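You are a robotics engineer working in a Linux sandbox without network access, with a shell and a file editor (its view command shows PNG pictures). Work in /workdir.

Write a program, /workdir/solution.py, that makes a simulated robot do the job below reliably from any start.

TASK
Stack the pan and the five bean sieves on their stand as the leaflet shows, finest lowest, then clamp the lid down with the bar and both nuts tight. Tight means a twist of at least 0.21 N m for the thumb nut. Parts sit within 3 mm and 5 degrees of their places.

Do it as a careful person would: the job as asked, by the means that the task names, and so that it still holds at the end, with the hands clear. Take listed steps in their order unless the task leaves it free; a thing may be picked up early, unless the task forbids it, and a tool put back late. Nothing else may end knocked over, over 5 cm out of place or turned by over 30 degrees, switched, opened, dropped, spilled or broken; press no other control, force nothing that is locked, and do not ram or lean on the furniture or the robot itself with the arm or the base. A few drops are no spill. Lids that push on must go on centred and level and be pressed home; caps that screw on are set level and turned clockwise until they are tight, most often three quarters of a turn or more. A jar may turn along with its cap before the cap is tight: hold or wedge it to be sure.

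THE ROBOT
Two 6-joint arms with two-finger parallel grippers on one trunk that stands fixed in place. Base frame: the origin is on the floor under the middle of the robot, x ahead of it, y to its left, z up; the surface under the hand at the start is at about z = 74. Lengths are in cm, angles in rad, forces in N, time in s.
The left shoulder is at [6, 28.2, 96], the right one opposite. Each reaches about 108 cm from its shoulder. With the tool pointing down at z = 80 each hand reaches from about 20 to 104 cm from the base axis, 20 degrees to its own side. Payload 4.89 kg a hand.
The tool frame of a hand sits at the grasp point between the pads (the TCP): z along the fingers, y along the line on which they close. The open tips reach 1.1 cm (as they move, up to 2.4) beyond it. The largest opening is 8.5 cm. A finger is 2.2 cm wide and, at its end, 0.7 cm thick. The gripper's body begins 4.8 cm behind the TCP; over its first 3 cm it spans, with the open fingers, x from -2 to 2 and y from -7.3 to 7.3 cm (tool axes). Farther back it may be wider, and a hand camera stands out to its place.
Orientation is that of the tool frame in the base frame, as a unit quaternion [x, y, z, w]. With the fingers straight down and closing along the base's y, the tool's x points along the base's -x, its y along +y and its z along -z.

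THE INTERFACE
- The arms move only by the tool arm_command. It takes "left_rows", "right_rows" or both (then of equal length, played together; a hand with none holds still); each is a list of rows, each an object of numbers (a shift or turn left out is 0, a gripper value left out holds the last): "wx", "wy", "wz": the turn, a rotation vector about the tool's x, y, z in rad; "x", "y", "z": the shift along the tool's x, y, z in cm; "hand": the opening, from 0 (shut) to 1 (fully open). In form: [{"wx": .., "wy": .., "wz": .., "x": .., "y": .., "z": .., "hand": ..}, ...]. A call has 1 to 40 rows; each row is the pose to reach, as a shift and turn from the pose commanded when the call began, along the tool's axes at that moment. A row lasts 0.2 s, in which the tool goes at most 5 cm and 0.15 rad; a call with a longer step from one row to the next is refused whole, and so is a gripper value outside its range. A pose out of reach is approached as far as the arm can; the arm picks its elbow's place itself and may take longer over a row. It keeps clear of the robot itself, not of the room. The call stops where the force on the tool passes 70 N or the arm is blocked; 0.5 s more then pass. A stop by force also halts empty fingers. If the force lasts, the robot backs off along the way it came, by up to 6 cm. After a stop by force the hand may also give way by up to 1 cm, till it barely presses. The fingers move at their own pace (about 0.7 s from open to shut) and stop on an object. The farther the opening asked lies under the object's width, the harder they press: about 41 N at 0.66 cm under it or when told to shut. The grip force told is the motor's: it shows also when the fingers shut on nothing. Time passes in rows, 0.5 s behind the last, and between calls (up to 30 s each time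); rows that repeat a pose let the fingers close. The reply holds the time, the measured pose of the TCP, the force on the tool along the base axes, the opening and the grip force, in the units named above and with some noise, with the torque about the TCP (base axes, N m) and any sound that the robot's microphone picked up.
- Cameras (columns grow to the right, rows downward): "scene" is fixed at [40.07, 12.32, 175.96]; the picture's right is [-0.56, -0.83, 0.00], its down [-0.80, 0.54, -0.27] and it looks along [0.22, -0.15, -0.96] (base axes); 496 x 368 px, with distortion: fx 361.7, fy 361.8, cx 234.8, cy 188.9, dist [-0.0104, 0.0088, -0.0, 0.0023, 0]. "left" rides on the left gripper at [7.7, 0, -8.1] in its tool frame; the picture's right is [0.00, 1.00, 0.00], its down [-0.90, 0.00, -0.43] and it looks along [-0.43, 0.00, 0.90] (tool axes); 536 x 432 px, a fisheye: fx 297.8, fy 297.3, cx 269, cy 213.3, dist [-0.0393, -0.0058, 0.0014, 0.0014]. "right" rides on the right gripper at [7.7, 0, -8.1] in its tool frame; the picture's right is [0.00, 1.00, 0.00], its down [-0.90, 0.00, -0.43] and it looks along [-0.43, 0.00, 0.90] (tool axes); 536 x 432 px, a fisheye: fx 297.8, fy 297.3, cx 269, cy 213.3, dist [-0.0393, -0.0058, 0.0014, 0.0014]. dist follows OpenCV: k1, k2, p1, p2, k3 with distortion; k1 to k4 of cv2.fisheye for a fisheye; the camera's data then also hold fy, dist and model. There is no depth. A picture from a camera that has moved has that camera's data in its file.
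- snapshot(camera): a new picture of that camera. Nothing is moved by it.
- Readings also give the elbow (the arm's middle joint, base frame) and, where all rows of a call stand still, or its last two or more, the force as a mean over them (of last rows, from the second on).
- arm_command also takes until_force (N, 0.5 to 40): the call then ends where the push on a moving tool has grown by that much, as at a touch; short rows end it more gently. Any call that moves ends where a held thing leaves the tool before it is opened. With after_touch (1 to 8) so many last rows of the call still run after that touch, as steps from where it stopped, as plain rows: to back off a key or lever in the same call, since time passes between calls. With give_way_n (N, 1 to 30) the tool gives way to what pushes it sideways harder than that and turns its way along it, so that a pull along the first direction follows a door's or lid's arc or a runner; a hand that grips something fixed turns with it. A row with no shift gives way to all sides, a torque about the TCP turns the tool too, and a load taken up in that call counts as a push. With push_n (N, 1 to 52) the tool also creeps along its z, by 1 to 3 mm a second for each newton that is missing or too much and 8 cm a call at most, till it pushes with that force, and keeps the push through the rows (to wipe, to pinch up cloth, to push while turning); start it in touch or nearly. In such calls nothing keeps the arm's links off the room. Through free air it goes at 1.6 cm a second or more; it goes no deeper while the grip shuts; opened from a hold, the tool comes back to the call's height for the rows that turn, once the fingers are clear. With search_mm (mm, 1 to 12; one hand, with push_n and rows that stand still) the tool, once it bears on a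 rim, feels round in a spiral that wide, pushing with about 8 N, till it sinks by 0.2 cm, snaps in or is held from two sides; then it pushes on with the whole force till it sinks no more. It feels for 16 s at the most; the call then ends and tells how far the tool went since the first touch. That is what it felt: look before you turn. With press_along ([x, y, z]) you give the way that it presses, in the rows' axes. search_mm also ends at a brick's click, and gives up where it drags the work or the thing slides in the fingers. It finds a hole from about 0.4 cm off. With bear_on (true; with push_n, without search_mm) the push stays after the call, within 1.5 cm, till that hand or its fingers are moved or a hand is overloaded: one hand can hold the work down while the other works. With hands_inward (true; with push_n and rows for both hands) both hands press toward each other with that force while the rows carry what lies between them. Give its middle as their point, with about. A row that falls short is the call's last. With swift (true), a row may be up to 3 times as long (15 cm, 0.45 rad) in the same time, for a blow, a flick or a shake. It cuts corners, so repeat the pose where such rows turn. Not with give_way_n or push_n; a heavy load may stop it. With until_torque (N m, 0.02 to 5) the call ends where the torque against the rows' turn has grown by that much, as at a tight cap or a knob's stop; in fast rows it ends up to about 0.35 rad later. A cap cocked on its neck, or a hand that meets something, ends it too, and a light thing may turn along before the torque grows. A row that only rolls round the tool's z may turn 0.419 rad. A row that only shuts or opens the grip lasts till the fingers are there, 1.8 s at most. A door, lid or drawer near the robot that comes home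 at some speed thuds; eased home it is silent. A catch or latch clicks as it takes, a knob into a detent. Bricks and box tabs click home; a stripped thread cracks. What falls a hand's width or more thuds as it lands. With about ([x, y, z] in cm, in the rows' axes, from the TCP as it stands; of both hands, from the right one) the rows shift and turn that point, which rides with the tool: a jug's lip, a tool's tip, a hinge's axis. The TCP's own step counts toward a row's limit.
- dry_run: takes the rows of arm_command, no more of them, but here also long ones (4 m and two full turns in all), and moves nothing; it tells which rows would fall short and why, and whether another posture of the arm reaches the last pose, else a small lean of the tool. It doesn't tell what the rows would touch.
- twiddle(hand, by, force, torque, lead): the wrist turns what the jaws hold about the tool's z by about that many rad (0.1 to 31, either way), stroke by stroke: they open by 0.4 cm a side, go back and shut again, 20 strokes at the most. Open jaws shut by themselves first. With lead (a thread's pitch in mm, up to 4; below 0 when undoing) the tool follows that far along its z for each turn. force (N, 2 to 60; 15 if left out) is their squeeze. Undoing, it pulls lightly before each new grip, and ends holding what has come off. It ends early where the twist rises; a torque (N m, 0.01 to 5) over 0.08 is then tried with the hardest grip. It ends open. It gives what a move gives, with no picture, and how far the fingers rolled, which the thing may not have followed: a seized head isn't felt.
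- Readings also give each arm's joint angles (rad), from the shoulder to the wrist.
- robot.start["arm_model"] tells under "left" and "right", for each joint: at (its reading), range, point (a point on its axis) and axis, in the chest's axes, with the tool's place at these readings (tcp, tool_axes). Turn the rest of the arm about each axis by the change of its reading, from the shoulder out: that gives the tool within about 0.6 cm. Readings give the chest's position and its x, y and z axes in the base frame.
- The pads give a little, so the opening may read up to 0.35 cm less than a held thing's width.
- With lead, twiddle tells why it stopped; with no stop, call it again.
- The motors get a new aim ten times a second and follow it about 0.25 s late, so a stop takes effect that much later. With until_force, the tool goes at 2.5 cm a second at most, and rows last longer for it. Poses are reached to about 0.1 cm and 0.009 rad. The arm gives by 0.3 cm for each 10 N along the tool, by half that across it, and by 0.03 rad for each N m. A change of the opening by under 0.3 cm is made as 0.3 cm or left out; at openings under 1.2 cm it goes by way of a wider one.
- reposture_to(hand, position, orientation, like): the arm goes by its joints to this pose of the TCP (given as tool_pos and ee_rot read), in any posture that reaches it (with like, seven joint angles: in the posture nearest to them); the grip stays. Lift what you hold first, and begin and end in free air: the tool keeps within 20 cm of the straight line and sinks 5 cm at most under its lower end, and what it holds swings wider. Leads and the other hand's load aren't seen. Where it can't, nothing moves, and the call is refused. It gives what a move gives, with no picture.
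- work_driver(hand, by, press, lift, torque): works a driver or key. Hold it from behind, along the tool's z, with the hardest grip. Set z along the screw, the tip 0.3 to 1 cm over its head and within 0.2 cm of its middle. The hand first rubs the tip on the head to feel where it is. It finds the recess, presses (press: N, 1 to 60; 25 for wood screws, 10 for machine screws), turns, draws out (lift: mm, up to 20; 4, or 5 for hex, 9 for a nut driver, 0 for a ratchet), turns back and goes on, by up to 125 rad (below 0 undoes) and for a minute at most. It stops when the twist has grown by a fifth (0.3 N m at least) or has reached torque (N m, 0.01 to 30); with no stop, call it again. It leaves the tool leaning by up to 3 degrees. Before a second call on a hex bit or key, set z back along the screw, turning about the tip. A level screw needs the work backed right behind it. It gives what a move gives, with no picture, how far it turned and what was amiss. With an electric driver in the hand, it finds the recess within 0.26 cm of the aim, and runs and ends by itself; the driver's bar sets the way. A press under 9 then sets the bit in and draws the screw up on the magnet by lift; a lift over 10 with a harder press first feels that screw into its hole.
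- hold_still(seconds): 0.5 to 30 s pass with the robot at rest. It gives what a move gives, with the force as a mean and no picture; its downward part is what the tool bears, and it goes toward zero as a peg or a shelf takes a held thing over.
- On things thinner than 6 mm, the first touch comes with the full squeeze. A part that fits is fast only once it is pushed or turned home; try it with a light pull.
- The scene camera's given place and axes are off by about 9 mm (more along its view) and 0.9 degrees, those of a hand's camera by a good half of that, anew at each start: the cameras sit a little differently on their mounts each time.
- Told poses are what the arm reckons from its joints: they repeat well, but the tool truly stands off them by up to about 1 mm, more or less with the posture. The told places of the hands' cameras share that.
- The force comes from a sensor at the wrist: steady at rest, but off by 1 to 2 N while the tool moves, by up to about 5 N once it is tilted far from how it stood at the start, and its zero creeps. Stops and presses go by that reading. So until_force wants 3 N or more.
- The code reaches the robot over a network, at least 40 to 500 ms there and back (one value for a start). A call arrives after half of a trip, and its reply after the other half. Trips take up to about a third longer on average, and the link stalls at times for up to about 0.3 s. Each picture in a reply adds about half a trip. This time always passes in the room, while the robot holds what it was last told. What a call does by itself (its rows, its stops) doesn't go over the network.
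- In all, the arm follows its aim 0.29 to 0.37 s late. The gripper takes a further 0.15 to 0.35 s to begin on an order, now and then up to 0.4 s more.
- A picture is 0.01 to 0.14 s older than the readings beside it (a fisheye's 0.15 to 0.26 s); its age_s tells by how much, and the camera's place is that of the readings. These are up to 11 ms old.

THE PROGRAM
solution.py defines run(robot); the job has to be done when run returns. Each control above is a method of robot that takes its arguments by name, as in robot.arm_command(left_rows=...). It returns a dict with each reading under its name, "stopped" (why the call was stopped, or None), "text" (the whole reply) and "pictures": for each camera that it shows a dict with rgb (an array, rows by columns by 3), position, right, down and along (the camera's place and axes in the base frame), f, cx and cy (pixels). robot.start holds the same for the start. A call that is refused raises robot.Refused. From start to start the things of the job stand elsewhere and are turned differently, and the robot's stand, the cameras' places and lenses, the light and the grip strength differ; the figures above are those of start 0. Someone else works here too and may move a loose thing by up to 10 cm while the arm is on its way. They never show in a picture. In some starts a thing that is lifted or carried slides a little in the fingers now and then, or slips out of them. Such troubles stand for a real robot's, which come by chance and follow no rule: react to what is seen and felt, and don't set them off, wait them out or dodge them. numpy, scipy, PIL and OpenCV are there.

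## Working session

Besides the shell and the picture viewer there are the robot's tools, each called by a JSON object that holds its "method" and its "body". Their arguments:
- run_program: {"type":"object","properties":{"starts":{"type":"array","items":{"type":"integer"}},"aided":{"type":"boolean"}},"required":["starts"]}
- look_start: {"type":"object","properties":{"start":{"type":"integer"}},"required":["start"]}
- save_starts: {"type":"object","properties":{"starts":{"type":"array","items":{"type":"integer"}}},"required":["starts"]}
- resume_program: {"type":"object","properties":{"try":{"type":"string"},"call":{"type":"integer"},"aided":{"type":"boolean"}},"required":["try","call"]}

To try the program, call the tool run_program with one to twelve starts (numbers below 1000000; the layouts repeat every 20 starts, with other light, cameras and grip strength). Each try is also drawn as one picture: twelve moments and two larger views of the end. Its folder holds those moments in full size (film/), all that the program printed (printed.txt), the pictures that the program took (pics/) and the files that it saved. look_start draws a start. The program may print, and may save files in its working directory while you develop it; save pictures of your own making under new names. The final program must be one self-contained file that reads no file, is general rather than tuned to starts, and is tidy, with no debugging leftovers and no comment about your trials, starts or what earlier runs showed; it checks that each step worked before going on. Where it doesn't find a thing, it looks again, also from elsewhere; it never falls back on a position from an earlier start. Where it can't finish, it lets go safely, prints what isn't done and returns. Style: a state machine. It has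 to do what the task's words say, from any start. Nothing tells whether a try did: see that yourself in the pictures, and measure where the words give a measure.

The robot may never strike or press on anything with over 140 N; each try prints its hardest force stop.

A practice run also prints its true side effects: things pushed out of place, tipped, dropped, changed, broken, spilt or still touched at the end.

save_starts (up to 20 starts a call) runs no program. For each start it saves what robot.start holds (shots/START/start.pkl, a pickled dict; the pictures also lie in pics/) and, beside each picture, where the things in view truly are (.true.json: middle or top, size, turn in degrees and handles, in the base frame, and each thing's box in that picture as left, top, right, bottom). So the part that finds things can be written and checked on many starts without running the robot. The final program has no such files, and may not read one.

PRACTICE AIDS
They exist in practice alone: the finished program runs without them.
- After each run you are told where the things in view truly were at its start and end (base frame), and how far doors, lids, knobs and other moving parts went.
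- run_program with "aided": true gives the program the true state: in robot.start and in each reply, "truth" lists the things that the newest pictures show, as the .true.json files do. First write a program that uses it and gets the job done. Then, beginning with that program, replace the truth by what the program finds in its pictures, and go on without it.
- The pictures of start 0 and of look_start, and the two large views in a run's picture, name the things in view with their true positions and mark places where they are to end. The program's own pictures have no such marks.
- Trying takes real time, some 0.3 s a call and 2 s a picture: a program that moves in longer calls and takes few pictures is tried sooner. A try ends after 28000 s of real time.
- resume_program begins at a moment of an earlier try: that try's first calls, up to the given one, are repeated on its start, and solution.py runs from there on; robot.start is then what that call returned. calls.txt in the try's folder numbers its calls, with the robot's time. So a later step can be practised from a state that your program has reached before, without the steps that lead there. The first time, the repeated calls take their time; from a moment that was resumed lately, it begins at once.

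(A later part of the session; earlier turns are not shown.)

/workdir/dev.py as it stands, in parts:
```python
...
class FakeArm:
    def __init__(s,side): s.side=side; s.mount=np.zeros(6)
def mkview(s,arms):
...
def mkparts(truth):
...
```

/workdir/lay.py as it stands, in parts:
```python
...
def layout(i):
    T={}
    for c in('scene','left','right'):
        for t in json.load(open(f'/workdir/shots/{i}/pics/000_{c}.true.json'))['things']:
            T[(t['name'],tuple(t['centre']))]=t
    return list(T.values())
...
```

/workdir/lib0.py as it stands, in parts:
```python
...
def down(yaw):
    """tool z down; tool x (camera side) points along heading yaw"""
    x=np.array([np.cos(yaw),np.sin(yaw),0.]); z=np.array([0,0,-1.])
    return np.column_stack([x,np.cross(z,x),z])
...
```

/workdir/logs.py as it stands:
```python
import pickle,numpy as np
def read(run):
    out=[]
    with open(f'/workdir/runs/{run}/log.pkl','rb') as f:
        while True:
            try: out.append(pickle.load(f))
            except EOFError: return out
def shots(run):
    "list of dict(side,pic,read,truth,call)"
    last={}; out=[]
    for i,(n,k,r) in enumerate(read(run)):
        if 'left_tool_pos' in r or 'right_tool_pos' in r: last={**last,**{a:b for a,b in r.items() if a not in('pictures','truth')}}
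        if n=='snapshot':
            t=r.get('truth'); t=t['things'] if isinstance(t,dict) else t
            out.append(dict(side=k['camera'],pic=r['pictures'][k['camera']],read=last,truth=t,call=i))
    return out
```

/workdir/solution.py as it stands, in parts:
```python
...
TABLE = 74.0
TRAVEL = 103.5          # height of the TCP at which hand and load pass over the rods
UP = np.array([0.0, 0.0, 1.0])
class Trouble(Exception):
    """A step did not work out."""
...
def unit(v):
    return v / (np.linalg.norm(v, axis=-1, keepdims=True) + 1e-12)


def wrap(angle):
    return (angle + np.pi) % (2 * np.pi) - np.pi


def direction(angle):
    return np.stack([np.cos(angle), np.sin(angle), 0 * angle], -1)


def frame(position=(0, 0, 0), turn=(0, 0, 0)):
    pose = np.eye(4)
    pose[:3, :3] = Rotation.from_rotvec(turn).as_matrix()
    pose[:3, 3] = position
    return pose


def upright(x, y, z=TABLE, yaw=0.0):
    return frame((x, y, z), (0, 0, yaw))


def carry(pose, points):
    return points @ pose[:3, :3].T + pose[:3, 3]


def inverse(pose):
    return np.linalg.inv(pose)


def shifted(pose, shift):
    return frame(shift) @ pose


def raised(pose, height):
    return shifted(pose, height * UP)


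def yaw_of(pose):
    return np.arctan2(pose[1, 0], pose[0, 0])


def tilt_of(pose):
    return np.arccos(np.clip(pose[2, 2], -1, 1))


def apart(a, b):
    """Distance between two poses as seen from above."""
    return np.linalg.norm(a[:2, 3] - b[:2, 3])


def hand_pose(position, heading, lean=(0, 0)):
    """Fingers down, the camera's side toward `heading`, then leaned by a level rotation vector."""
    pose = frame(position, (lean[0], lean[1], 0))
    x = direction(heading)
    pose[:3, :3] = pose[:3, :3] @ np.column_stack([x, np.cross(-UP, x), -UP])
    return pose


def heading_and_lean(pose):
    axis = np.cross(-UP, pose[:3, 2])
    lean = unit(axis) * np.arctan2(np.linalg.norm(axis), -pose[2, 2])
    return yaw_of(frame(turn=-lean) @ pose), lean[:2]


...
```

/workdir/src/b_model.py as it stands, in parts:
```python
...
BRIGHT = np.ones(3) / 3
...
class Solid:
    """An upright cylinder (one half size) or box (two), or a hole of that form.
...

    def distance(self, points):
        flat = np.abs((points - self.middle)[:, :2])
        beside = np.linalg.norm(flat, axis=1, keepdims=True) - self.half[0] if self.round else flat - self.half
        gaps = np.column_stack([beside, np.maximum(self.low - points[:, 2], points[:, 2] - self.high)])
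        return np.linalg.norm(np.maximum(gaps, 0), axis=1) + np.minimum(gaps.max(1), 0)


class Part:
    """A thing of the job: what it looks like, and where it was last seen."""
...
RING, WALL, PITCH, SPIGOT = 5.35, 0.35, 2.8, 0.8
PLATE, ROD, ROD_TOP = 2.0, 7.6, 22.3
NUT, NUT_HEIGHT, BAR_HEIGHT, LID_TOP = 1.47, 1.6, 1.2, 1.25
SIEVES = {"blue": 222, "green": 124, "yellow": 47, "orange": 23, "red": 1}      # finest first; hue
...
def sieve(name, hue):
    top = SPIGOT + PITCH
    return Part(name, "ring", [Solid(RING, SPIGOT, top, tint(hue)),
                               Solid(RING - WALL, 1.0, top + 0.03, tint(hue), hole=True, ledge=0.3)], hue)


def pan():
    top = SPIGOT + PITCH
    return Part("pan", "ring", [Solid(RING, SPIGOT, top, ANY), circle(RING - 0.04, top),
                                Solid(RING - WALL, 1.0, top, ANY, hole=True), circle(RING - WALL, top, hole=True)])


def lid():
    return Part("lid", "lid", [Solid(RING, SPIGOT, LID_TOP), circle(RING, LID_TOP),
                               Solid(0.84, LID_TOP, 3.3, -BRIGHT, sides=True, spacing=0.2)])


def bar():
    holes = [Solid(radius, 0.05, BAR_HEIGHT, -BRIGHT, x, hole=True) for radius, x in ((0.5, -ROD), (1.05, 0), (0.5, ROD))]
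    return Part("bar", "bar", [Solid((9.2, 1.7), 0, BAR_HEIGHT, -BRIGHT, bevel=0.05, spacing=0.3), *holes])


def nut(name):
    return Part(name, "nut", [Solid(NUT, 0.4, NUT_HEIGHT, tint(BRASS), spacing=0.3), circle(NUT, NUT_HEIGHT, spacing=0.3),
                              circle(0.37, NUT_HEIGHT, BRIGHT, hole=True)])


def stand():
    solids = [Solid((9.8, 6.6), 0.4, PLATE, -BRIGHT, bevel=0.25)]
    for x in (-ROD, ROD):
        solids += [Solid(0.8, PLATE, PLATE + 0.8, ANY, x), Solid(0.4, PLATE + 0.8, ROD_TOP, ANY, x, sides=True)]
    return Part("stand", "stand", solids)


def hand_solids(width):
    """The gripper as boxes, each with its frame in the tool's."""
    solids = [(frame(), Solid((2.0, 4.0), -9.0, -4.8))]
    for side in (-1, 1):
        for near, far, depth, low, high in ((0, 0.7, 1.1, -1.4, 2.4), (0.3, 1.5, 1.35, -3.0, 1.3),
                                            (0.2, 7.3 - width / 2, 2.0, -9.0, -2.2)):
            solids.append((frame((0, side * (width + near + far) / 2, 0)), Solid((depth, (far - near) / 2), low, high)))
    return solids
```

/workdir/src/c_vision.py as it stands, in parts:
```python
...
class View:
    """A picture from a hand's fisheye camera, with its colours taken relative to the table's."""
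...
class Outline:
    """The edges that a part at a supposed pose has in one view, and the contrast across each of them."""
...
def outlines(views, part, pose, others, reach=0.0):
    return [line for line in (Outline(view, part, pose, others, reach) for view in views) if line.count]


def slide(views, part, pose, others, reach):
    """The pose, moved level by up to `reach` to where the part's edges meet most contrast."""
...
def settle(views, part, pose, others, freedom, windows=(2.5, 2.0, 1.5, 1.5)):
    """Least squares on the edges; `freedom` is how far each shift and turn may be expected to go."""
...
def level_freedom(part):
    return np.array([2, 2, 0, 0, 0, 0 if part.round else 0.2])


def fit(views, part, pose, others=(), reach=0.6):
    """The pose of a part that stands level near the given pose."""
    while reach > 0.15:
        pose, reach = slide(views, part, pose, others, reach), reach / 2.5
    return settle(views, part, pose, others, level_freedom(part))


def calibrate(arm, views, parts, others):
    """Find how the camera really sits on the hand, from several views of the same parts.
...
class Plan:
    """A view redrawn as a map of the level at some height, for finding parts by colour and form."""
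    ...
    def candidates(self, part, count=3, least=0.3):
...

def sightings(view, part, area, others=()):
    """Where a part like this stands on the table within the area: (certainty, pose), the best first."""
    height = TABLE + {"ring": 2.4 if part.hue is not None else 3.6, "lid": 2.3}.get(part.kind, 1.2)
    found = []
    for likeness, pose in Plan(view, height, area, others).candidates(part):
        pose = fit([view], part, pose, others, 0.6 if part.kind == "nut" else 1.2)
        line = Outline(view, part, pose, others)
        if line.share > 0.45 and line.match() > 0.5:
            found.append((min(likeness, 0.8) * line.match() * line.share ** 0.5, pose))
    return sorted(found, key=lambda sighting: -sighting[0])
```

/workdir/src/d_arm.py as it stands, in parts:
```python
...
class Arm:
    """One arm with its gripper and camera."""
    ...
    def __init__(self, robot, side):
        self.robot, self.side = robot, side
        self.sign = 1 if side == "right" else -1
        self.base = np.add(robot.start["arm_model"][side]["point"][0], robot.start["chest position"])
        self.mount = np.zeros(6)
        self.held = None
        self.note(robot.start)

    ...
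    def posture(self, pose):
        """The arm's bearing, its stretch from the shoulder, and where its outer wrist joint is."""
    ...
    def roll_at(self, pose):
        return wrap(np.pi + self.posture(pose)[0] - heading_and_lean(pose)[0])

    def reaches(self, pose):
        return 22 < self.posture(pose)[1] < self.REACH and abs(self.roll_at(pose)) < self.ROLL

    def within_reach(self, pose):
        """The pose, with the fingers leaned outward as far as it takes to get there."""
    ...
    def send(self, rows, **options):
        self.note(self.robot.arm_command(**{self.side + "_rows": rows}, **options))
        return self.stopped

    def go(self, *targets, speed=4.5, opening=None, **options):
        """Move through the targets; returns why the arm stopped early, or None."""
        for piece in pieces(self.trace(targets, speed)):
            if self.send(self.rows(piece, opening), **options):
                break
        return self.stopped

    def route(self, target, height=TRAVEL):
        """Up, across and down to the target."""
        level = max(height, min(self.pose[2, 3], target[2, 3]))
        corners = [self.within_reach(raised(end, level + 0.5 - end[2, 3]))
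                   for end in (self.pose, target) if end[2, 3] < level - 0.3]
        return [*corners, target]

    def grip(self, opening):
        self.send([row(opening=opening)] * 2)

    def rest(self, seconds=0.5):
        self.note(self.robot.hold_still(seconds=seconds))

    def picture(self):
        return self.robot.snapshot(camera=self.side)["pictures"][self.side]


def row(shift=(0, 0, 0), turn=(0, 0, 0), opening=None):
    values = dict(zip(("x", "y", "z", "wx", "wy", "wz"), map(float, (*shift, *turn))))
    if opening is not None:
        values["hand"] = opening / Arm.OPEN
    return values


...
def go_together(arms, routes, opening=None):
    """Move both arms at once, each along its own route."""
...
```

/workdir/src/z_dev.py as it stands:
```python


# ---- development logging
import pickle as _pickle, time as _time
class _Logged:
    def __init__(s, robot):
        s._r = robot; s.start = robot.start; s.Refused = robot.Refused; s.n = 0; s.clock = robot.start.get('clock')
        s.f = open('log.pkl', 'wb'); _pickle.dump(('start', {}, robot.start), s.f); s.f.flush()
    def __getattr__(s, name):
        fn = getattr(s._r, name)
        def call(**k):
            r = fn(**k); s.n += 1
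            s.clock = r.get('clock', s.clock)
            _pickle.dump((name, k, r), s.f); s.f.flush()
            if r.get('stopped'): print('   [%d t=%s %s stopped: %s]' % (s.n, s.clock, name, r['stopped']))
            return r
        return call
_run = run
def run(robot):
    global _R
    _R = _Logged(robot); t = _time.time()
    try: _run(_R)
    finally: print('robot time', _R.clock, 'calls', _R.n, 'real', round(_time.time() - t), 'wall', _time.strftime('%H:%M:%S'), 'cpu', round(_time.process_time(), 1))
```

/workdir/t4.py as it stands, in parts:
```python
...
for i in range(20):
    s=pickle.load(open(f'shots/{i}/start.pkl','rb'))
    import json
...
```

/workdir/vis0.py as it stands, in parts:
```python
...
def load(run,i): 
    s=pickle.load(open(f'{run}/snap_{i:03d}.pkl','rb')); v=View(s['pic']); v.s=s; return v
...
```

```bash
cd /workdir && python3 - <<'E'
s=open('src/c_vision.py').read()
a=s.index("def sightings(")
s=s[:a]+'''def sightings(view, part, area, others=()):
    """Where a part like this stands on the table within the area, as (certainty, pose)."""
    height = TABLE + {"ring": 2.4 if part.hue is not None else 3.6, "lid": 2.3}.get(part.kind, 1.2)
    found = []
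    for likeness, pose in Plan(view, height, area, others).candidates(part):
        pose = fit([view], part, pose, others, 0.6 if part.kind == "nut" else 1.2)
        loose = settle([view], part, pose, others, level_freedom(part) + (0, 0, 0.7, 0, 0, 0))
        line = Outline(view, part, pose if view.arm.calibrated else loose, others)
        free = all(other.solids[0].distance(carry(inverse(other.pose), pose[None, :3, 3] + UP))[0]
                   > min(part.solids[0].half) - 1 for other in others)
        if line.share > 0.45 and line.match() > 0.5 and free:
            found.append((min(likeness, 0.8) * line.match() * line.share ** 0.5, pose))
    return found


def agreement(views, part, pose, others):
    """How well the views bear a pose out, or None if they hardly show the place."""
    lines = [line for line in outlines(views, part, pose, others) if line.share > 0.3]
    return np.average([line.match() for line in lines], weights=[line.count for line in lines]) if lines else None


def in_hand(view, part, expected):
    """Where a held part lies in the tool's frame, or None if it is not seen there."""
    turning = 0 if part.round else 0.03
    pose = slide([view], part, view.hand @ expected, (), 0.3)
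    firm = settle([view], part, pose, (), (0.3, 0.3, 0.02, 0.003, 0.003, turning))
    loose = settle([view], part, firm, (), (0.3, 0.3, 0.3, 0.05, 0.05, turning))
    if Outline(view, part, loose).match() < 0.7:
        pivot = view.hand @ frame((0, 0, 1.5))
        trials = [slide([view], part, pivot @ frame((0, 0, sink), (0, angle, 0)) @ inverse(pivot) @ view.hand @ expected, (), 0.7)
                  for sink in (0, 0.4, 0.8) for angle in np.arange(-0.42, 0.43, 0.07)]
        trials = sorted(trials, key=lambda trial: -Outline(view, part, trial).match())[:3]
        trials = [settle([view], part, trial, (), (0.5, 0.5, 0.5, 0.1, 0.1, turning), (5, 4, 3, 2, 1.5, 1.5)) for trial in trials]
        loose = max([loose, *trials], key=lambda trial: Outline(view, part, trial).match())
    gain = Outline(view, part, loose).match() - Outline(view, part, firm).match()
    change = inverse(firm) @ loose
    pose = loose if gain > 0.08 and (abs(change[2, 3]) > 0.12 or tilt_of(change) > 0.02) else firm
    print('      in hand', part.name, fmt(inverse(view.hand) @ firm), '%.2f' % Outline(view, part, firm).match(), '| loose', fmt(inverse(view.hand) @ loose), '%.2f' % Outline(view, part, loose).match(), 'LOOSE' if pose is loose else '')  # dbg
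    return inverse(view.hand) @ pose if Outline(view, part, pose).match() > 0.45 else None


def fmt(pose):  # dbg
    return '(%.2f %.2f %.2f t %.1f %.1f y %.1f)' % (*pose[:3, 3], *np.degrees(pose[:2, 2]), np.degrees(yaw_of(pose)))  # dbg


'''
open('src/c_vision.py','w').write(s)
s=open('src/d_arm.py').read()
s=s.replace("""        self.mount = np.zeros(6)
        self.held = None
""","""        self.mount, self.calibrated = np.zeros(6), False
""")
s=s.replace('''    def picture(self):
        return self.robot.snapshot(camera=self.side)["pictures"][self.side]
''','''    def look(self):
        self.rest()
        return View(self.robot.snapshot(camera=self.side)["pictures"][self.side], self)

    def underside(self, pose, opening):
        """Points on the downward faces of the hand and the wrist."""
        inner = opening / 2
        faces = [(-2, 2, 0, inner, -4.8), (-1.1, 1.1, inner, inner + 0.7, 2.4), (-1.35, 1.35, inner, inner + 1.5, 1.0),
                 (-2, 2, inner, inner + 2.5, -2.0), (-2, 2, inner, min(inner + 4.3, 7.3), -3.5),
                 (-2, 2, inner, 6.5 + 0.1 * opening, -5.0), (-4, 4, 0, 4, -8.0), (-5.7, 10, 0, 2, -7.5)]
        points = np.array([(x, side * y, z) for back, front, near, far, z in faces for side in (-1, 1)
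                           for x in np.linspace(back, front, int(front - back) + 2)
                           for y in np.linspace(near, far, int(far - near) + 2)])
        bearing, _, knuckle = self.posture(pose)
        across = self.sign * direction(bearing + np.pi / 2)
        joints = np.array([pose[:3, 3] - self.WRIST * pose[:3, 2], knuckle + self.OFFSET * across, knuckle - 2 * across])
        axis = np.vstack([np.linspace(a, b, 8) for a, b in zip(joints, joints[1:])])
        rim = 3 * direction(np.arange(6) * np.pi / 3) - 3.5 * UP
        return np.vstack([carry(pose, points), axis - 4.5 * UP, (axis[:, None] + rim).reshape(-1, 3)])
''')
s=s.replace("""    def grip(self, opening):
        self.send([row(opening=opening)] * 2)
""","""    def grip(self, opening):
        self.send([row(opening=opening)] * 4)

    def touch(self, target, force=6.0, speed=0.3):
        \"\"\"Creep toward a target; returns whether something was met on the way.\"\"\"
        return self.go(target, speed=speed, until_force=force) is not None

    def spin(self, angle, opening, advance=0.0, step=0.4, wait=0, **options):
        \"\"\"Roll about the fingers' axis, clockwise from above, after `wait` rows for the grip.\"\"\"
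        count = int(abs(angle) / step) + 1
        shares = np.r_[np.zeros(wait), np.arange(1, count + 1) / count]
        return self.send([row((0, 0, advance * share), (0, 0, angle * share), opening) for share in shares], **options)
""")
open('src/d_arm.py','w').write(s)
s=open('src/b_model.py').read()
s=s.replace("""    def distance(self, points):
""","""    def distance(self, points):
        \"\"\"How far points are from it, taking it to reach down to the table.\"\"\"
""").replace("np.maximum(self.low - points[:, 2], points[:, 2] - self.high)])","points[:, 2] - self.high])")
s=s.replace('''def hand_solids''','''def rod_tip():
    return Part("rod", "rod", [Solid(0.4, -1.1, 0, BRIGHT, bevel=0.05, sides=True, spacing=0.1)])


def hand_solids''')
open('src/b_model.py','w').write(s)
s=open('dev.py').read()
s=s.replace("s.mount=np.zeros(6)","s.mount=np.zeros(6); s.calibrated=False")
open('dev.py','w').write(s)
E
cat > src/e_job.py <<'E'
# ---------------------------------------------------------------- the job

BENCH = ((26, 100), (-64, 40))                                  # where loose parts are looked for
DEPTH = {"ring": 4.0, "lid": 4.1, "bar": 2.65, "nut": 2.8}      # height of the TCP over the foot of a gripped part
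GIRTH = {"ring": 0.45, "lid": 1.8, "bar": 3.4, "nut": 2.95}     # opening when it is gripped
SLACK = {"ring": 1.6, "lid": 1.8, "bar": 1.0, "nut": 1.3}       # further opening on the way down to it
LEAD = 0.125 / (2 * np.pi)                                      # a nut's advance for each rad
TIGHT, TIGHTEN_TO = 0.21, 0.32                                  # N m
ATTEMPTS = 6


class Job:
    """The state machine: each state is a method that does one step and returns the next state."""

    def __init__(self, robot):
        self.arms = [Arm(robot, "left"), Arm(robot, "right")]
        self.stand, self.bar = stand(), bar()
        self.nuts = [nut("first nut"), nut("second nut")]
        self.layers = [pan(), *(sieve(name, hue) for name, hue in SIEVES.items()), lid()]
        self.order = [*self.layers, self.bar, *self.nuts]
        self.seats = {part: frame((0, 0, PLATE + PITCH * level)) for level, part in enumerate(self.layers)}
        self.seats[self.bar] = raised(self.seats[self.layers[-1]], LID_TOP - 0.05)
        for side, part in zip((-1, 1), self.nuts):
            self.seats[part] = frame((side * ROD, 0, ROD_TOP - 0.4))
        self.placed, self.tight = [], False
        self.attempts = {}
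        self.arm, self.part = self.arms[1], self.order[0]
        self.hold = None                # where the part lies in the tool's frame while it is held
        self.goal = None                # where the part is to go
        self.rods = {}                  # for each nut, the arm that put it on and where that arm has the rod

    def run(self):
        state = self.survey
        while state is not None:
            print('==', state.__name__, self.part.name, self.arm.side, 't', self.arm.robot.clock, 'call', self.arm.robot.n)  # dbg
            try:
                state = state()
            except (Trouble, self.arm.robot.Refused) as trouble:
                print(f"{self.part.name}: {trouble}")
                self.attempts[self.part] = self.attempts.get(self.part, 0) + 1
                if state == self.give_up:
                    break
                state = self.recover if self.attempts[self.part] < ATTEMPTS else self.give_up
        left = [part.name for part in self.order if part not in self.placed]
        if left or not self.tight:
            print("Not done: " + (f"not in place: {', '.join(left)}; " if left else "") + "the nuts are not both tight.")
        else:
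            print("Done: pan, sieves and lid are stacked, and the bar is clamped with both nuts tight.")

    # ------------------------------------------------------------ keeping track of things

    def others(self, part=None):
        return [other for other in (self.stand, *self.order) if other is not part and other.pose is not None]

    def seat(self, part):
        return self.stand.pose @ self.seats[part]

    def put_stand(self, pose):
        self.stand.pose = pose
        for part in self.placed:
            part.pose = self.seat(part)

    def look(self):
        view = self.arm.look()
        if self.hold is not None:
            self.part.pose = view.hand @ self.hold
        return view

    def find(self, part, views, area=BENCH):
        """Look for a loose part in the views; sets its pose and returns whether it was found."""
        others = self.others(part)
        least = 0.3 if part.name == "pan" else 0.4
        best = (least, None)
        for view in views:
            own = [other for other in views if other.arm is view.arm and view.arm.calibrated]
            for certainty, pose in sightings(view, part, area, others):
                if len(own) > 1:
                    pose = fit(own, part, pose, others, 0.3)
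                    certainty *= min(1.0, (agreement(own, part, pose, others) or 0.0) / 0.7) ** 2
                if part.pose is not None and apart(pose, part.pose) < 1.5:
                    certainty += 0.15
                best = max(best, (certainty, pose), key=lambda entry: entry[0])
            if best[0] > 0.55:
                break
        print('      find', part.name, '%.2f' % best[0], fmt(best[1]) if best[1] is not None else None)  # dbg
        if best[1] is not None:
            part.pose = best[1]
        return best[1] is not None

    def find_near(self, part, view, span=12):
        x, y = part.pose[:2, 3]
        return self.find(part, [view], ((x - span, x + span), (y - span, y + span)))

    def search(self, part):
        """Look for a part from one place after another, with either hand."""
        spots = [((x, side * y, 110), heading) for heading in (np.pi, 0.6 * np.pi, 1.4 * np.pi)
                 for x, y in ((64, 14), (68, 34), (46, 30)) for side in (-1, 1)]
        spots.sort(key=lambda spot: (spot[1] != np.pi, (spot[0][1] > 0) != (self.arm.side == "left")))
        if part.pose is not None:
            x, y = part.pose[:2, 3]
            spots.insert(0, ((np.clip(x - 3, 42, 80), np.clip(y, -40, 35), 108), np.pi))
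        for position, heading in spots:
            self.use(self.arms[int(position[1] < 0)])
            self.travel(self.arm.within_reach(hand_pose(position, heading)), opening=Arm.OPEN)
            if self.find(part, [self.look()]):
                return
        self.attempts[self.part] = self.attempts.get(self.part, 0) + 2
        raise Trouble(f"the {part.name} is nowhere to be seen")

    def watch_stand(self, view):
        """Bring the stand's pose up to date; returns False if the view shows that it has gone."""
        others = self.others(self.stand)
        pose = fit([view], self.stand, self.stand.pose, others, 0.4)
        match = agreement([view], self.stand, pose, others)
        print('      stand', fmt(pose), match)  # dbg
        if match is None:
            return True
        if match < 0.55:
            before, loose = self.stand.pose, [other for other in others if other not in self.placed]
            x, y = before[:2, 3]
            found = sightings(view, self.stand, ((x - 12, x + 12), (y - 12, y + 12)), loose)
            if not found:
                return False
            pose = max(found, key=lambda entry: entry[0])[1]
            if pose[:2, 0] @ before[:2, 0] < 0:
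                pose = pose @ frame(turn=np.pi * UP)
        self.put_stand(pose)
        return True

    # ------------------------------------------------------------ planning

    def clearance(self, arm, pose, opening, part):
        """The least gap between the hand and the other parts, on the way down to a pose."""
        points = arm.underside(pose, opening)
        return min(solid.distance(carry(inverse(other.pose), points)).min() for other in self.others(part)
                   for solid in other.solids if not solid.hole and solid.high - solid.low > 0.1)

    def cost(self, arm, pose, opening, part):
        """How awkward a pose of the hand is; infinite if it will not do."""
        if not arm.reaches(pose):
            return np.inf
        gap = self.clearance(arm, pose, opening, part)
        if gap < 0.1:
            return np.inf
        _, stretch, knuckle = arm.posture(raised(pose, 10))
        return (3 / gap * (gap < 3) + 0.25 * arm.roll_at(pose) ** 2 + 0.03 * stretch + 0.4 * max(0, stretch - 74)
                + 0.4 * max(0, -52 - knuckle[1]))

    def grasps(self, part):
        """The poses in which a hand can take a part from where it is."""
        headings = np.arange(24) * np.pi / 12 if part.round else yaw_of(part.pose) + np.array([0, np.pi])
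        offsets = {"ring": [(0, side * (RING - WALL / 2), 0) for side in (-1, 1)],
                   "bar": [(x, 0, 0) for x in (0, -2, 2, -4, 4, -6, 6)]}.get(part.kind, [(0, 0, 0)])
        return [(hand_pose(part.pose[:3, 3] + DEPTH[part.kind] * UP, heading) @ frame(offset), 0.5 * abs(offset[0]))
                for heading in headings for offset in offsets]

    def deliveries(self, arm, part, hold, goal):
        """(cost, pose) for the ways in which a hand can bring a held part to a goal, the best first."""
        turn = yaw_of(goal) - heading_and_lean(goal @ inverse(hold))[0]
        turns = turn + np.arange(12) * np.pi / 6 if part.round else (0, np.pi)
        poses = [goal @ frame(turn=angle * UP) @ inverse(hold) for angle in turns]
        opening = GIRTH[part.kind] + SLACK[part.kind]
        return sorted(((self.cost(arm, pose, opening, part), pose) for pose in poses), key=lambda entry: entry[0])

    def plan(self, part, goal, arms):
        """The best (arm, grasp) for bringing a part to a goal, or None."""
        best = (np.inf, None)
        for arm in arms:
            ends = {}
            for grasp, extra in self.grasps(part):
                cost = extra + self.cost(arm, grasp, GIRTH[part.kind] + SLACK[part.kind], part) + 1.5 * (arm is not self.arm)
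                if cost < best[0]:
                    hold = inverse(grasp) @ part.pose
                    key = tuple(hold[:2, 3].round(1) + 0.0)
                    if key not in ends:
                        ends[key] = self.deliveries(arm, part, hold, goal)
                    cost += min(end + 0.4 * abs(arm.roll_at(pose) - arm.roll_at(grasp)) for end, pose in ends[key])
                    best = min(best, (cost, (arm, grasp)), key=lambda entry: entry[0])
        return best[1]

    def free_spot(self, part, near):
        """A place on the table, in reach of both hands, where the part can be put down."""
        spots = [upright(x, y, TABLE, np.pi / 2) for x in range(38, 64, 3) for y in range(-36, 16, 3)]
        gaps = [min(other.solids[0].distance(carry(inverse(other.pose), spot[None, :3, 3]))[0]
                    - 3 * (other is self.stand) for other in self.others(part)) for spot in spots]
        need = max(part.solids[0].half) + 5
        return min(zip(spots, gaps), key=lambda entry: 20 * max(0, need - entry[1]) + apart(entry[0], near))[0]

    # ------------------------------------------------------------ moving

    def move(self, *targets, **options):
        stopped = self.arm.go(*targets, **options)
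        if stopped:
            raise Trouble(f"the {self.arm.side} arm stopped: {stopped}")

    def travel(self, target, **options):
        self.move(*self.arm.route(target), **options)

    def park(self, arm):
        rest = hand_pose((40, -46 * arm.sign, 108), np.pi)
        if apart(arm.pose, rest) > 2 and arm.go(*arm.route(rest)):
            raise Trouble(f"the {arm.side} arm stopped: {arm.stopped}")

    def use(self, arm):
        self.park(self.arms[arm is self.arms[0]])
        self.arm = arm

    def gripping(self):
        girth = GIRTH[self.part.kind]
        return girth - 0.3 < self.arm.width < girth + 0.5

    def check_hold(self):
        """Look at the held part, note where it lies in the fingers, and return the view."""
        view = self.look()
        hold = in_hand(view, self.part, self.hold) if self.gripping() else None
        if hold is None:
            raise Trouble("it is not in the hand as it should be")
        self.hold, self.part.pose = hold, view.hand @ hold
        return view

    def let_go(self):
        self.arm.grip(GIRTH[self.part.kind] + SLACK[self.part.kind])
        self.hold = None

    def rise(self, height=TRAVEL):
        if self.arm.position[2] < height - 0.3:
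            self.move(self.arm.within_reach(raised(self.arm.pose, height - self.arm.position[2])))

    # ------------------------------------------------------------ states

    def survey(self):
        """Look over the bench with both hands, and let each measure its camera round the stand."""
        views = []
        for x, y, z in ((54, 26, 114), (70, 30, 108)):
            routes = [arm.route(hand_pose((x, -arm.sign * y, z), np.pi)) for arm in self.arms]
            if go_together(self.arms, routes, Arm.OPEN):
                raise Trouble("the arms stopped on their way to look round")
            views += [arm.look() for arm in self.arms]
        if not self.find(self.stand, views):
            self.search(self.stand)
        for arm in self.arms:
            self.use(arm)
            spot = self.stand.pose[:2, 3] + 7 * unit(arm.base[:2] - self.stand.pose[:2, 3])
            ahead = np.pi + arm.posture(hand_pose((*spot, TRAVEL), np.pi))[0]
            for turn, back, z in ((-1.7, 0, 104), (-0.6, 5, 112), (0.6, 0, 104), (1.7, 2, 108)):
                self.travel(arm.within_reach(hand_pose((spot[0] - back, spot[1], z), ahead + turn)))
                views.insert(0, arm.look())
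            own = [view for view in views if view.arm is arm]
            marks = [part for part in (self.stand, *self.layers[1:-1], self.bar) if self.confirm(part, own)]
            for part, pose in zip(marks, calibrate(arm, own, marks, self.others)):
                part.pose = pose
            print('      mount', arm.side, arm.mount.round(4), [part.name for part in marks], fmt(self.stand.pose))  # dbg
            if self.stand not in marks or (agreement(own[:4], self.stand, self.stand.pose, self.others(self.stand)) or 0) < 0.6:
                arm.mount, self.stand.pose = np.zeros(6), None
                raise Trouble(f"the {arm.side} camera could not be measured")
            arm.calibrated = True
        for part in sorted(self.order, key=lambda part: part.name == "pan"):
            if part.pose is None:
                self.find(part, views)
        return self.approach

    def confirm(self, part, views):
        if part.pose is None:
            return self.find(part, views)
        return any(self.find_near(part, view, 3) for view in views)

    def approach(self):
        """Go over the next part until it is seen to lie where the grasp was planned."""
        part = self.part = next(part for part in self.order if part not in self.placed)
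        if part.pose is None:
            self.search(part)
        opening = GIRTH[part.kind] + SLACK[part.kind]
        for _ in range(5):
            self.goal = self.seat(part)
            choice = self.plan(part, self.goal, self.arms)
            if choice is None:
                self.goal = self.free_spot(part, self.stand.pose)
                choice = self.plan(part, self.goal, self.arms)
            if choice is None:
                raise Trouble("no hand can get at it")
            arm, grasp = choice
            self.use(arm)
            planned, hover = part.pose, arm.within_reach(raised(grasp, 9))
            self.travel(hover, opening=opening)
            view = self.look()
            if not self.find_near(part, view):
                self.search(part)
                continue
            if part.round:
                shift = shifted(np.eye(4), part.pose[:3, 3] - planned[:3, 3])
            else:
                if part.pose[:2, 0] @ planned[:2, 0] < 0:
                    part.pose = part.pose @ frame(turn=np.pi * UP)
                shift = part.pose @ inverse(planned)
            self.grasp = shift @ grasp
            print('      grasp', arm.side, fmt(self.grasp), 'moved %.2f' % apart(self.grasp, grasp), 'gap %.2f' % self.clearance(arm, self.grasp, opening, part))  # dbg
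            if apart(self.grasp, grasp) < 1.2 and abs(wrap(yaw_of(self.grasp) - yaw_of(grasp))) < 0.1:
                return self.take
        raise Trouble("it does not stay where it is seen")

    def take(self):
        """Go down, grip the part and lift it."""
        arm, part = self.arm, self.part
        self.move(raised(self.grasp, 6), raised(self.grasp, 3), speed=2.5)
        if arm.touch(self.grasp, speed=0.5):
            raise Trouble("the fingers met something on the way down")
        arm.grip(0)
        print('      grip', arm.width, arm.force, fmt(arm.pose))  # dbg
        if not self.gripping():
            raise Trouble("the fingers did not close on it")
        self.hold = inverse(arm.pose) @ part.pose
        self.hold[:2, 3] = (inverse(self.grasp) @ part.pose)[:2, 3]
        self.check_hold()
        self.move(raised(self.grasp, 2), speed=1.0)
        self.rise()
        self.check_hold()
        return self.sight if self.goal[2, 3] > TABLE + 1 else self.set_down

    def delivery(self):
        """The pose of the hand that puts the held part at its goal."""
        arm = self.arm
        cost, pose = min(self.deliveries(arm, self.part, self.hold, self.goal),
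                         key=lambda entry: entry[0] + 0.4 * abs(arm.roll_at(entry[1]) - arm.roll))
        if not np.isfinite(cost):
            raise Trouble("the hand cannot bring it to its place")
        return pose

    def aim(self, pose):
        """The delivery pose, corrected for a new goal or hold."""
        exact = self.goal @ inverse(self.hold)
        turn = heading_and_lean(pose)[0] - heading_and_lean(exact)[0]
        turn = turn if self.part.round else np.pi * np.round(turn / np.pi)
        return self.goal @ frame(turn=turn * UP) @ inverse(self.hold)

    def sight(self):
        """Bring the camera over the place where the part goes, and measure that place."""
        arm, part = self.arm, self.part
        for _ in range(3):
            self.goal = self.seat(part)
            self.release = self.delivery()
            beside = {"ring": (-3, 0, 0), "lid": (-7.5, 0, 0), "bar": (0, -6 * arm.sign * np.sign(self.release[1, 1] + self.release[0, 1]), 0), "nut": (-3, 0, 0)}[part.kind]
            self.travel(arm.within_reach(raised(self.release @ frame(beside), TRAVEL - self.release[2, 3])), speed=3.5)
            view, before = self.check_hold(), self.stand.pose
            if self.watch_stand(view) and apart(before, self.stand.pose) < 1.5:
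                self.goal = self.measure_seat(view)
                return self.lower
        raise Trouble("the stand is not where it was")

    def measure_seat(self, view):
        """Where the part has to go, by the thing that it will rest on or pass over."""
        part, seat = self.part, self.seat(self.part)
        if part.kind == "nut":
            tip = self.rod_tip(view, self.seats[part][0, 3])
            return seat if tip is None else upright(*tip, seat[2, 3])
        if part.kind == "bar":
            tips = [self.rod_tip(view, x) for x in (-ROD, ROD)]
            return seat
        if not self.placed:
            return seat
        below = self.placed[-1]
        others = self.others(below)
        others = [other for other in others if other not in self.placed]
        pose = fit([view], below, below.pose, others, 0.3)
        match = agreement([view], below, pose, others)
        print('      below', below.name, fmt(pose), match, 'off', (pose - below.pose)[:2, 3].round(2))  # dbg
        if match is None or match < 0.55:
            return seat
        off = pose[:3, 3] - below.pose[:3, 3]
        return shifted(seat, off - unit(off) * min(0.03, np.linalg.norm(off)))

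    def rod_tip(self, view, x):
        tip, guess = rod_tip(), self.stand.pose @ frame((x, 0, ROD_TOP))
        pose = fit([view], tip, guess, [self.part], 0.25)
        match = agreement([view], tip, pose, [self.part])
        print('      rod', x, fmt(pose), match, 'off', (pose - guess)[:2, 3].round(2))  # dbg
        return pose[:2, 3] if match is not None and match > 0.55 else None

    def lower(self):
        """Lower the part on to its seat, and feel that it gets all the way down."""
        arm, part = self.arm, self.part
        entry = {"ring": SPIGOT, "lid": SPIGOT, "bar": 2.3, "nut": 0.4}[part.kind]
        self.release = self.aim(self.release)
        near = raised(self.release, entry + 3.5)
        self.move(*arm.route(near, arm.position[2]), speed=3.5)
        view = self.check_hold()
        self.watch_stand(view); self.measure_seat(view)  # dbg
        self.release = self.aim(self.release)
        self.move(raised(self.release, entry + 2), raised(self.release, entry + 0.6), speed=1.2)
        arm.rest()
        print('      over', (arm.pose - self.release)[:3, 3].round(2), arm.force)  # dbg
        touched = arm.touch(raised(self.release, -0.6), speed=0.25)
        short = arm.position[2] - self.release[2, 3]
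        print('      touched', touched, 'short %.2f' % short, (arm.pose - self.release)[:2, 3].round(2), arm.force)  # dbg
        if touched and short > 0.22:
            arm.send([row()] * 3, push_n=8, search_mm=4)
            short = arm.position[2] - self.release[2, 3]
            print('      searched', 'short %.2f' % short, (arm.pose - self.release)[:2, 3].round(2), arm.force)  # dbg
        if not touched or short > 0.22 or not self.gripping():
            raise Trouble("it did not go down on to its seat")
        if part.kind == "nut":
            return self.start_thread
        self.let_go()
        part.pose = self.goal
        return self.inspect

    def seated(self, view, part):
        others = [other for other in self.others(part) if other not in self.placed]
        pose = fit([view], part, self.seat(part), others, 0.3)
        pose = settle([view], part, pose, others, level_freedom(part) + (0, 0, 0.3, 0.05, 0.05, 0))
        error, match = inverse(self.seat(part)) @ pose, agreement([view], part, pose, others)
        print('      seated', part.name, fmt(error), match)  # dbg
        return (match or 0) > 0.45 and np.linalg.norm(error[:2, 3]) < 0.4 and abs(error[2, 3]) < 0.45 and tilt_of(error) < 0.06

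    def inspect(self):
        """See from above that the part has stayed on its seat."""
        self.rise()
        view = self.look()
        self.watch_stand(view)
        if not self.seated(view, self.part):
            raise Trouble("it does not sit right")
        self.placed.append(self.part)
        self.put_stand(self.stand.pose)
        return self.approach

    def start_thread(self):
        """Turn the nut on to the rod under a light push, and pull to feel that the thread has caught."""
        arm, part = self.arm, self.part
        for _ in range(4):
            axis = arm.pose @ self.hold
            sense = min(2.6, Arm.ROLL - 0.05 - arm.roll)
            if sense > 1:
                self.move(raised(axis @ frame(turn=-sense / 2 * UP) @ inverse(self.hold), -0.15),
                          raised(axis @ frame(turn=-sense * UP) @ inverse(self.hold), -0.2), until_torque=0.15)
                arm.rest()
                rest, low = arm.force[2], arm.pose
                arm.send([row((0, 0, -0.15)), row((0, 0, -0.3)), *[row((0, 0, -0.35))] * 3])
                print('      pull', rest, arm.force, (arm.pose - low)[:3, 3].round(2), low[2, 3], arm.twist)  # dbg
                caught = arm.force[2] < -3 and arm.position[2] - low[2, 3] < 0.2
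                arm.send([row((0, 0, 0.25))] * 2)
                if caught:
                    self.rods[part] = (arm, (arm.pose @ self.hold)[:3, 3])
                    self.hold = None
                    self.placed.append(part)
                    self.put_stand(self.stand.pose)
                    return self.run_down
            arm.spin(0.1 - Arm.ROLL - arm.roll, GIRTH["nut"] + 1, wait=4)
            self.move(hand_pose((arm.pose @ self.hold)[:3, 3] + DEPTH["nut"] * UP, heading_and_lean(arm.pose)[0]))
            arm.grip(0)
            self.hold = frame((0, 0, DEPTH["nut"]), (np.pi, 0, 0))
        raise Trouble("its thread does not catch")

    def regrip(self, part):
        """Open, wind the wrist back and close on the nut again, centred on its rod."""
        arm, axis = self.rods[part]
        arm.spin(0.05 - Arm.ROLL - arm.roll, GIRTH["nut"] + 1, wait=4)
        self.move(hand_pose(axis + DEPTH["nut"] * UP, heading_and_lean(arm.pose)[0]), speed=1.0)

    def stroke(self, part):
        """One turn of the wrist with the nut; returns whether the nut came down on the bar."""
        arm, axis = self.rods[part]
        self.regrip(part)
        angle, start = Arm.ROLL - 0.05 - arm.roll, arm.roll
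        stopped = arm.spin(angle, GIRTH["nut"] - 0.35, LEAD * angle, wait=4, until_torque=0.08)
        axis[2] -= LEAD * (arm.roll - start)
        print('      stroke %.2f' % (arm.roll - start), axis.round(2), arm.force, arm.twist, arm.width, stopped)  # dbg
        return stopped is not None

    def run_down(self):
        """Spin the nut down: the first to just over the bar, so that the bar stays level, the second on to it."""
        part = self.part
        first = part is self.nuts[0]
        bar_top = self.seat(self.bar)[2, 3] + BAR_HEIGHT
        for _ in range(12):
            if (first and self.rods[part][1][2] < bar_top + 0.15) or self.stroke(part):
                break
        else:
            raise Trouble("it does not come down on the bar")
        self.leave_nut()
        return self.approach if first else self.tighten

    def leave_nut(self):
        self.arm.grip(GIRTH["nut"] + 1.2)
        self.rise()

    def tighten(self):
        """Tighten the nuts in turn, until each is found still tight after the other."""
        for part in self.nuts * 2:
            self.part = part
            arm, axis = self.rods[part]
            self.use(arm)
            over = hand_pose(axis + DEPTH["nut"] * UP, np.pi + arm.posture(arm.pose)[0] + 2.5)
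            self.travel(over, opening=GIRTH["nut"] + 1.2, speed=3.0)
            for _ in range(6):
                if self.stroke(part):
                    break
            for i in range(30):  # dbg
                arm.spin(0.05, 0, wait=3 * (i == 0)); arm.rest()  # dbg
                print('      torque', round(arm.roll, 3), arm.twist, arm.force, arm.position)  # dbg
                if abs(arm.twist) > 0.33 or arm.roll > 2.85: break  # dbg
            self.leave_nut()
        self.tight = True
        return self.finish

    def finish(self):
        self.rise()
        self.look()
        for arm in self.arms:
            self.park(arm)
        return None

    def set_down(self):
        """Put the held part down on a free spot of the table, to be taken afresh."""
        arm = self.arm
        self.goal = self.free_spot(self.part, self.stand.pose)
        release = self.delivery()
        self.travel(raised(release, 3), speed=3.5)
        arm.touch(raised(release, -1), speed=0.4)
        self.let_go()
        self.part.pose = self.goal
        self.rise()
        return self.approach

    def recover(self):
        """After a mishap: get the hand clear, and find out where the part is."""
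        arm, part = self.arm, self.part
        arm.rest()
        if not all(arm.calibrated for arm in self.arms):
            return self.survey
        if self.hold is not None and self.gripping():
            self.rise()
            return self.set_down
        self.let_go()
        self.rise()
        if part in self.placed:
            return self.run_down
        return self.approach

    def give_up(self):
        if self.hold is not None and self.gripping():
            self.rise()
            self.set_down()
        self.let_go()
        return self.finish()


def run(robot):
    Job(robot).run()
E
cat > build.sh <<'E'
#!/bin/bash
cd /workdir
if [ "$1" = final ]; then cat src/[a-h]_*.py | grep -v '# dbg$' | cat -s | python3 -c "
import sys,re
s=sys.stdin.read()
s=re.sub(r'\n+(?=(def |class |# -----))', '\n\n\n', s)
s=re.sub(r'(# -{20,}[^\n]*)\n\n\n', r'\1\n\n', s)
sys.stdout.write(s)" > solution.py
else cat src/[a-h]_*.py $@ src/z_dev.py > solution.py; fi
python3 -m py_compile solution.py && wc -l solution.py
E
chmod +x build.sh && ./build.sh && cat > replay.py <<'E'
# feed logged replies to the program (valid only while it makes the same kinds of calls)
import sys,types,numpy as np,time
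from logs import read
L=read(sys.argv[1])
class Refused(Exception): pass
class End(BaseException): pass
class R:
    start=L[0][2]; n=0; clock=0; Refused=Refused
    def __getattr__(s,name):
        def f(**k):
            i=s.n+1
            while i<len(L) and not(L[i][0]==name and (name!='snapshot' or L[i][1]==k)): i+=1
            if i>=len(L): raise End
            s.n=i; s.clock=L[i][2].get('clock',s.clock); return L[i][2]
        return f
import glob
g={}
for f in sorted(glob.glob('/workdir/src/[a-h]_*.py')): exec(compile(open(f).read(),f,'exec'),g)
try: g['run'](R())
except End: print('end of log')
E
cat > t6.py <<'E'
from dev import *
class Rb:
    def __init__(s,st): s.start=st; s.clock=0; s.n=0
import lay
for i in range(20):
    st=pickle.load(open(f'shots/{i}/start.pkl','rb')); J=Job(Rb(st)); P=mkparts(lay.layout(i)); nuts=[p for p in P if p.name=='nut']
    for p in [J.stand]+J.order:
        q=nuts.pop() if p.kind=='nut' else [q for q in P if q.name==p.name][0]; p.pose=q.pose
    s='%2d '%i; t=time.time()
    for p in J.order:
        c=J.plan(p,J.seat(p),J.arms)
        if c is None: s+='%s NONE|'%p.name[:3]
        else:
            a,g=c; J.arm=a; J.part=p; J.hold=inverse(g)@p.pose; J.goal=J.seat(p); a.roll=a.roll_at(g); op=GIRTH[p.kind]+SLACK[p.kind]; gap=J.clearance(a,g,op,p); d=J.delivery()
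            s+='%s %s %4.1f>%4.1f g%.1f,%.1f%s|'%(p.name[:3],a.side[0],a.roll,a.roll_at(d),min(gap,9),J.clearance(a,d,op,p),' x%.0f'%J.hold[0,3] if p.kind=='bar' else '')
        J.placed.append(p); J.put_stand(J.stand.pose)
    print(s,'%.1fs'%(time.time()-t))
E
python3 t6.py
```

```text
1321 solution.py
 0 pan r -1.0>-1.2 g3.5,1.6|blu l  0.8> 1.1 g3.3,0.8|gre r -0.5>-1.2 g9.0,0.8|yel l  0.9> 1.1 g8.9,0.8|ora l -0.8>-0.9 g3.2,0.8|red l -0.7>-0.9 g9.0,0.8|lid r -0.4>-0.2 g3.1,0.9|bar r -1.4>-1.2 g0.5,0.2 x-2|fir r -0.1>-0.1 g9.0,1.1|sec r  0.3> 0.3 g7.0,1.1| 2.6s
 1 pan r -1.1>-1.3 g9.0,1.6|blu r -1.1>-1.3 g5.6,0.8|gre r -1.1>-1.3 g6.5,0.8|yel l  0.9> 1.0 g9.0,0.8|ora l -0.8>-1.0 g3.5,0.8|red l -0.9>-1.0 g9.0,0.8|lid r -0.3>-0.2 g2.7,0.9|bar NONE|fir r -0.0>-0.1 g9.0,1.1|sec r  0.1> 0.2 g9.0,1.1| 2.8s
 2 pan r -0.9>-1.1 g5.2,1.6|blu l  0.9> 1.1 g7.4,0.8|gre r -0.9>-1.1 g9.0,0.8|yel l  0.9> 1.1 g4.1,0.8|ora l  0.1> 0.1 g9.0,0.8|red l  0.2> 0.1 g9.0,0.8|lid r -0.2>-0.1 g3.4,0.9|bar r -0.8>-1.2 g8.6,0.2 x0|fir r -0.0>-0.0 g5.3,1.1|sec r -0.1>-0.2 g3.1,1.1| 2.8s
 3 pan r -1.2>-1.2 g4.3,1.6|blu r -1.1>-1.2 g3.0,0.8|gre r -0.9>-1.2 g8.0,0.8|yel l  0.9> 1.0 g5.4,0.8|ora l  0.0> 0.1 g8.4,0.8|red l  0.0> 0.1 g8.4,0.8|lid r -0.3>-0.2 g2.2,0.9|bar r -1.8>-1.3 g5.4,0.2 x0|fir r -0.0>-0.1 g3.6,1.1|sec r  0.1> 0.2 g1.5,1.1| 2.5s
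 4 pan r -0.4>-1.0 g4.4,1.6|blu l  0.9> 1.2 g7.9,0.8|gre r -0.9>-1.0 g9.0,0.8|yel l  0.9> 1.2 g8.8,0.8|ora l  0.3> 0.3 g6.6,0.8|red l  0.2> 0.3 g9.0,0.8|lid r -0.0> 0.0 g5.2,0.9|bar r -1.1>-1.0 g7.8,0.2 x0|fir r  0.1> 0.1 g4.0,1.1|sec r -0.1>-0.1 g9.0,1.1| 3.1s
 5 pan r -1.0>-1.3 g3.1,1.6|blu r -0.9>-1.3 g3.5,0.8|gre r -0.5>-1.3 g9.0,0.8|yel l  0.9> 1.0 g8.8,0.8|ora l -0.8>-1.0 g3.7,0.8|red l -0.8>-1.0 g8.3,0.8|lid r -0.3>-0.3 g2.8,0.9|bar r -0.2>-1.3 g7.4,0.2 x-0|fir r -0.2>-0.2 g3.9,1.1|sec r  0.2> 0.2 g9.0,1.1| 2.8s
 6 pan r -0.9>-1.2 g3.8,1.6|blu r -1.4>-1.2 g4.3,0.8|gre r -0.8>-1.2 g4.6,0.8|yel l  0.9> 1.1 g5.0,0.8|ora l -0.2> 0.1 g7.7,0.8|red l  0.4> 0.5 g3.1,0.8|lid r -0.3>-0.2 g2.7,0.9|bar r  0.7>-1.2 g9.0,0.2 x0|fir r  0.6> 0.4 g3.1,1.1|sec r  0.2> 0.2 g9.0,1.1| 2.7s
 7 pan r -0.5>-1.5 g7.6,1.6|blu r -1.3>-1.5 g3.4,0.8|gre r -0.8>-1.5 g9.0,0.8|yel r -1.1>-1.5 g7.9,0.8|ora r -0.2>-0.3 g3.2,0.8|red r  0.5> 0.5 g9.0,0.8|lid r -0.7>-0.4 g3.0,0.9|bar NONE|fir r -0.2>-0.3 g5.2,1.1|sec r  0.7> 0.5 g3.5,1.1| 3.2s
 8 pan r -0.9>-1.4 g4.2,1.6|blu r -1.0>-1.4 g4.2,0.8|gre r -0.6>-1.4 g8.1,0.8|yel r -1.4>-1.4 g6.6,0.8|ora r -0.6>-0.5 g3.9,0.8|red r  0.4> 0.6 g9.0,0.8|lid r -0.5>-0.4 g2.6,0.9|bar r  0.4> 1.7 g8.4,0.2 x0|fir r -0.2>-0.3 g4.6,1.1|sec r -0.1> 0.0 g9.0,1.1| 2.8s
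 9 pan r -0.9>-1.2 g3.1,1.6|blu r -1.1>-1.2 g9.0,0.8|gre r -0.9>-1.2 g9.0,0.8|yel l  0.9> 1.1 g4.4,0.8|ora l -0.2> 0.1 g7.5,0.8|red l  0.4> 0.5 g5.2,0.8|lid r -0.3>-0.2 g2.7,0.9|bar r -1.1>-1.2 g3.1,0.2 x2|fir r -0.7>-0.6 g0.3,1.1|sec NONE| 2.6s
10 pan r  0.4> 0.4 g9.0,1.6|blu r -0.1> 0.2 g3.4,0.8|gre r  0.3> 0.4 g6.8,0.8|yel l -0.4>-0.5 g9.0,0.8|ora l -0.0> 0.0 g8.9,0.8|red l -0.1> 0.0 g9.0,0.8|lid r -0.1>-0.2 g5.4,0.9|bar r  0.0> 0.3 g4.5,0.2 x0|fir r  0.4> 0.3 g2.4,1.2|sec r  0.2> 0.3 g2.8,1.2| 2.9s
11 pan r -0.9>-1.3 g4.3,1.6|blu r -0.9>-1.3 g4.8,0.8|gre r -0.5>-1.3 g5.5,0.8|yel r -1.1>-1.3 g3.7,0.8|ora r  0.1>-0.2 g3.7,0.8|red r  0.7> 0.7 g4.4,0.8|lid r -0.7>-0.8 g3.9,0.9|bar r  0.8>-1.3 g5.9,0.2 x0|fir r -0.2>-0.1 g9.0,1.1|sec NONE| 2.8s
12 pan r  0.2> 0.2 g5.7,1.6|blu r  0.1> 0.2 g4.3,0.8|gre r  0.3> 0.5 g6.5,0.8|yel l -0.6>-0.6 g9.0,0.8|ora l -0.0>-0.0 g8.4,0.8|red l -0.1>-0.0 g9.0,0.8|lid r -0.1>-0.2 g4.3,0.9|bar r -0.9> 0.4 g4.6,0.2 x0|fir r  0.4> 0.3 g1.3,1.2|sec r -0.0>-0.1 g2.9,1.1| 2.9s
13 pan r -0.9>-1.1 g4.4,1.6|blu r -0.6>-1.1 g3.9,0.8|gre r -1.0>-1.1 g9.0,0.8|yel l  1.0> 1.1 g9.0,0.8|ora l  0.0> 0.1 g6.9,0.8|red l  0.1> 0.1 g9.0,0.8|lid r -0.3>-0.1 g3.6,0.9|bar r -1.3>-1.2 g9.0,0.2 x-0|fir r -0.1>-0.0 g5.5,1.1|sec r  0.2> 0.3 g4.8,1.1| 3.0s
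14 pan r -1.0>-1.3 g7.6,1.6|blu r -1.1>-1.3 g8.4,0.8|gre r  0.2>-1.3 g9.0,0.8|yel r -0.9>-1.3 g4.9,0.8|ora r -0.0>-0.2 g3.6,0.8|red r  0.6> 0.7 g9.0,0.8|lid r -0.6>-0.3 g2.7,0.9|bar NONE|fir r -0.6>-0.7 g0.7,1.1|sec r -0.3>-0.4 g3.9,1.1| 3.1s
15 pan r -1.1>-1.2 g7.2,1.6|blu l  0.9> 1.1 g3.2,0.8|gre r -1.0>-1.2 g4.8,0.8|yel l  0.9> 1.1 g5.4,0.8|ora l -0.5>-0.9 g3.5,0.8|red l -0.8>-0.9 g9.0,0.8|lid r -0.3>-0.2 g2.8,0.9|bar r -0.9>-1.3 g6.8,0.2 x0|fir r  0.2> 0.2 g9.0,1.1|sec r -1.4>-1.2 g0.3,1.2| 2.3s
16 pan r -0.9>-1.4 g6.1,1.6|blu r -0.2>-1.4 g3.8,0.8|gre r -1.0>-1.4 g5.5,0.8|yel l  1.1> 0.9 g9.0,0.8|ora l -1.1>-1.1 g5.1,0.8|red l -0.9>-1.1 g9.0,0.8|lid r -0.4>-0.4 g3.0,0.9|bar r  1.2> 1.7 g3.9,0.2 x0|fir r -0.2>-0.2 g9.0,1.1|sec r  0.1> 0.0 g8.0,1.1| 2.4s
17 pan r -0.9>-1.2 g8.7,1.6|blu r -1.1>-1.2 g3.1,0.8|gre r -1.1>-1.2 g5.6,0.8|yel r -1.0>-1.2 g4.1,0.8|ora r  0.2>-0.1 g3.1,0.8|red r -0.2>-0.1 g9.0,0.8|lid r -0.6>-0.2 g2.5,0.9|bar r -1.3>-1.3 g1.6,0.2 x0|fir r -0.1>-0.1 g8.7,1.1|sec r -0.8>-0.4 g0.7,1.1| 3.2s
18 pan r -1.1>-1.1 g8.6,1.6|blu r -1.1>-1.1 g5.0,0.8|gre r -0.2>-1.1 g9.0,0.8|yel r -1.2>-1.1 g3.7,0.8|ora r -0.5>-0.2 g4.5,0.8|red r -0.0>-0.2 g5.5,0.8|lid r -0.1>-0.1 g3.9,0.9|bar NONE|fir r -0.0>-0.0 g9.0,1.1|sec NONE| 2.8s
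19 pan r -1.0>-1.2 g5.6,1.6|blu r -1.0>-1.2 g6.5,0.8|gre r -1.0>-1.2 g9.0,0.8|yel l  0.9> 1.0 g9.0,0.8|ora l  0.0> 0.1 g7.7,0.8|red l -0.0> 0.1 g9.0,0.8|lid r -0.3>-0.2 g2.7,0.9|bar r -0.3>-1.2 g6.3,0.2 x0|fir r  0.0>-0.1 g4.7,1.1|sec r  0.2> 0.3 g3.9,1.1| 2.9s
```

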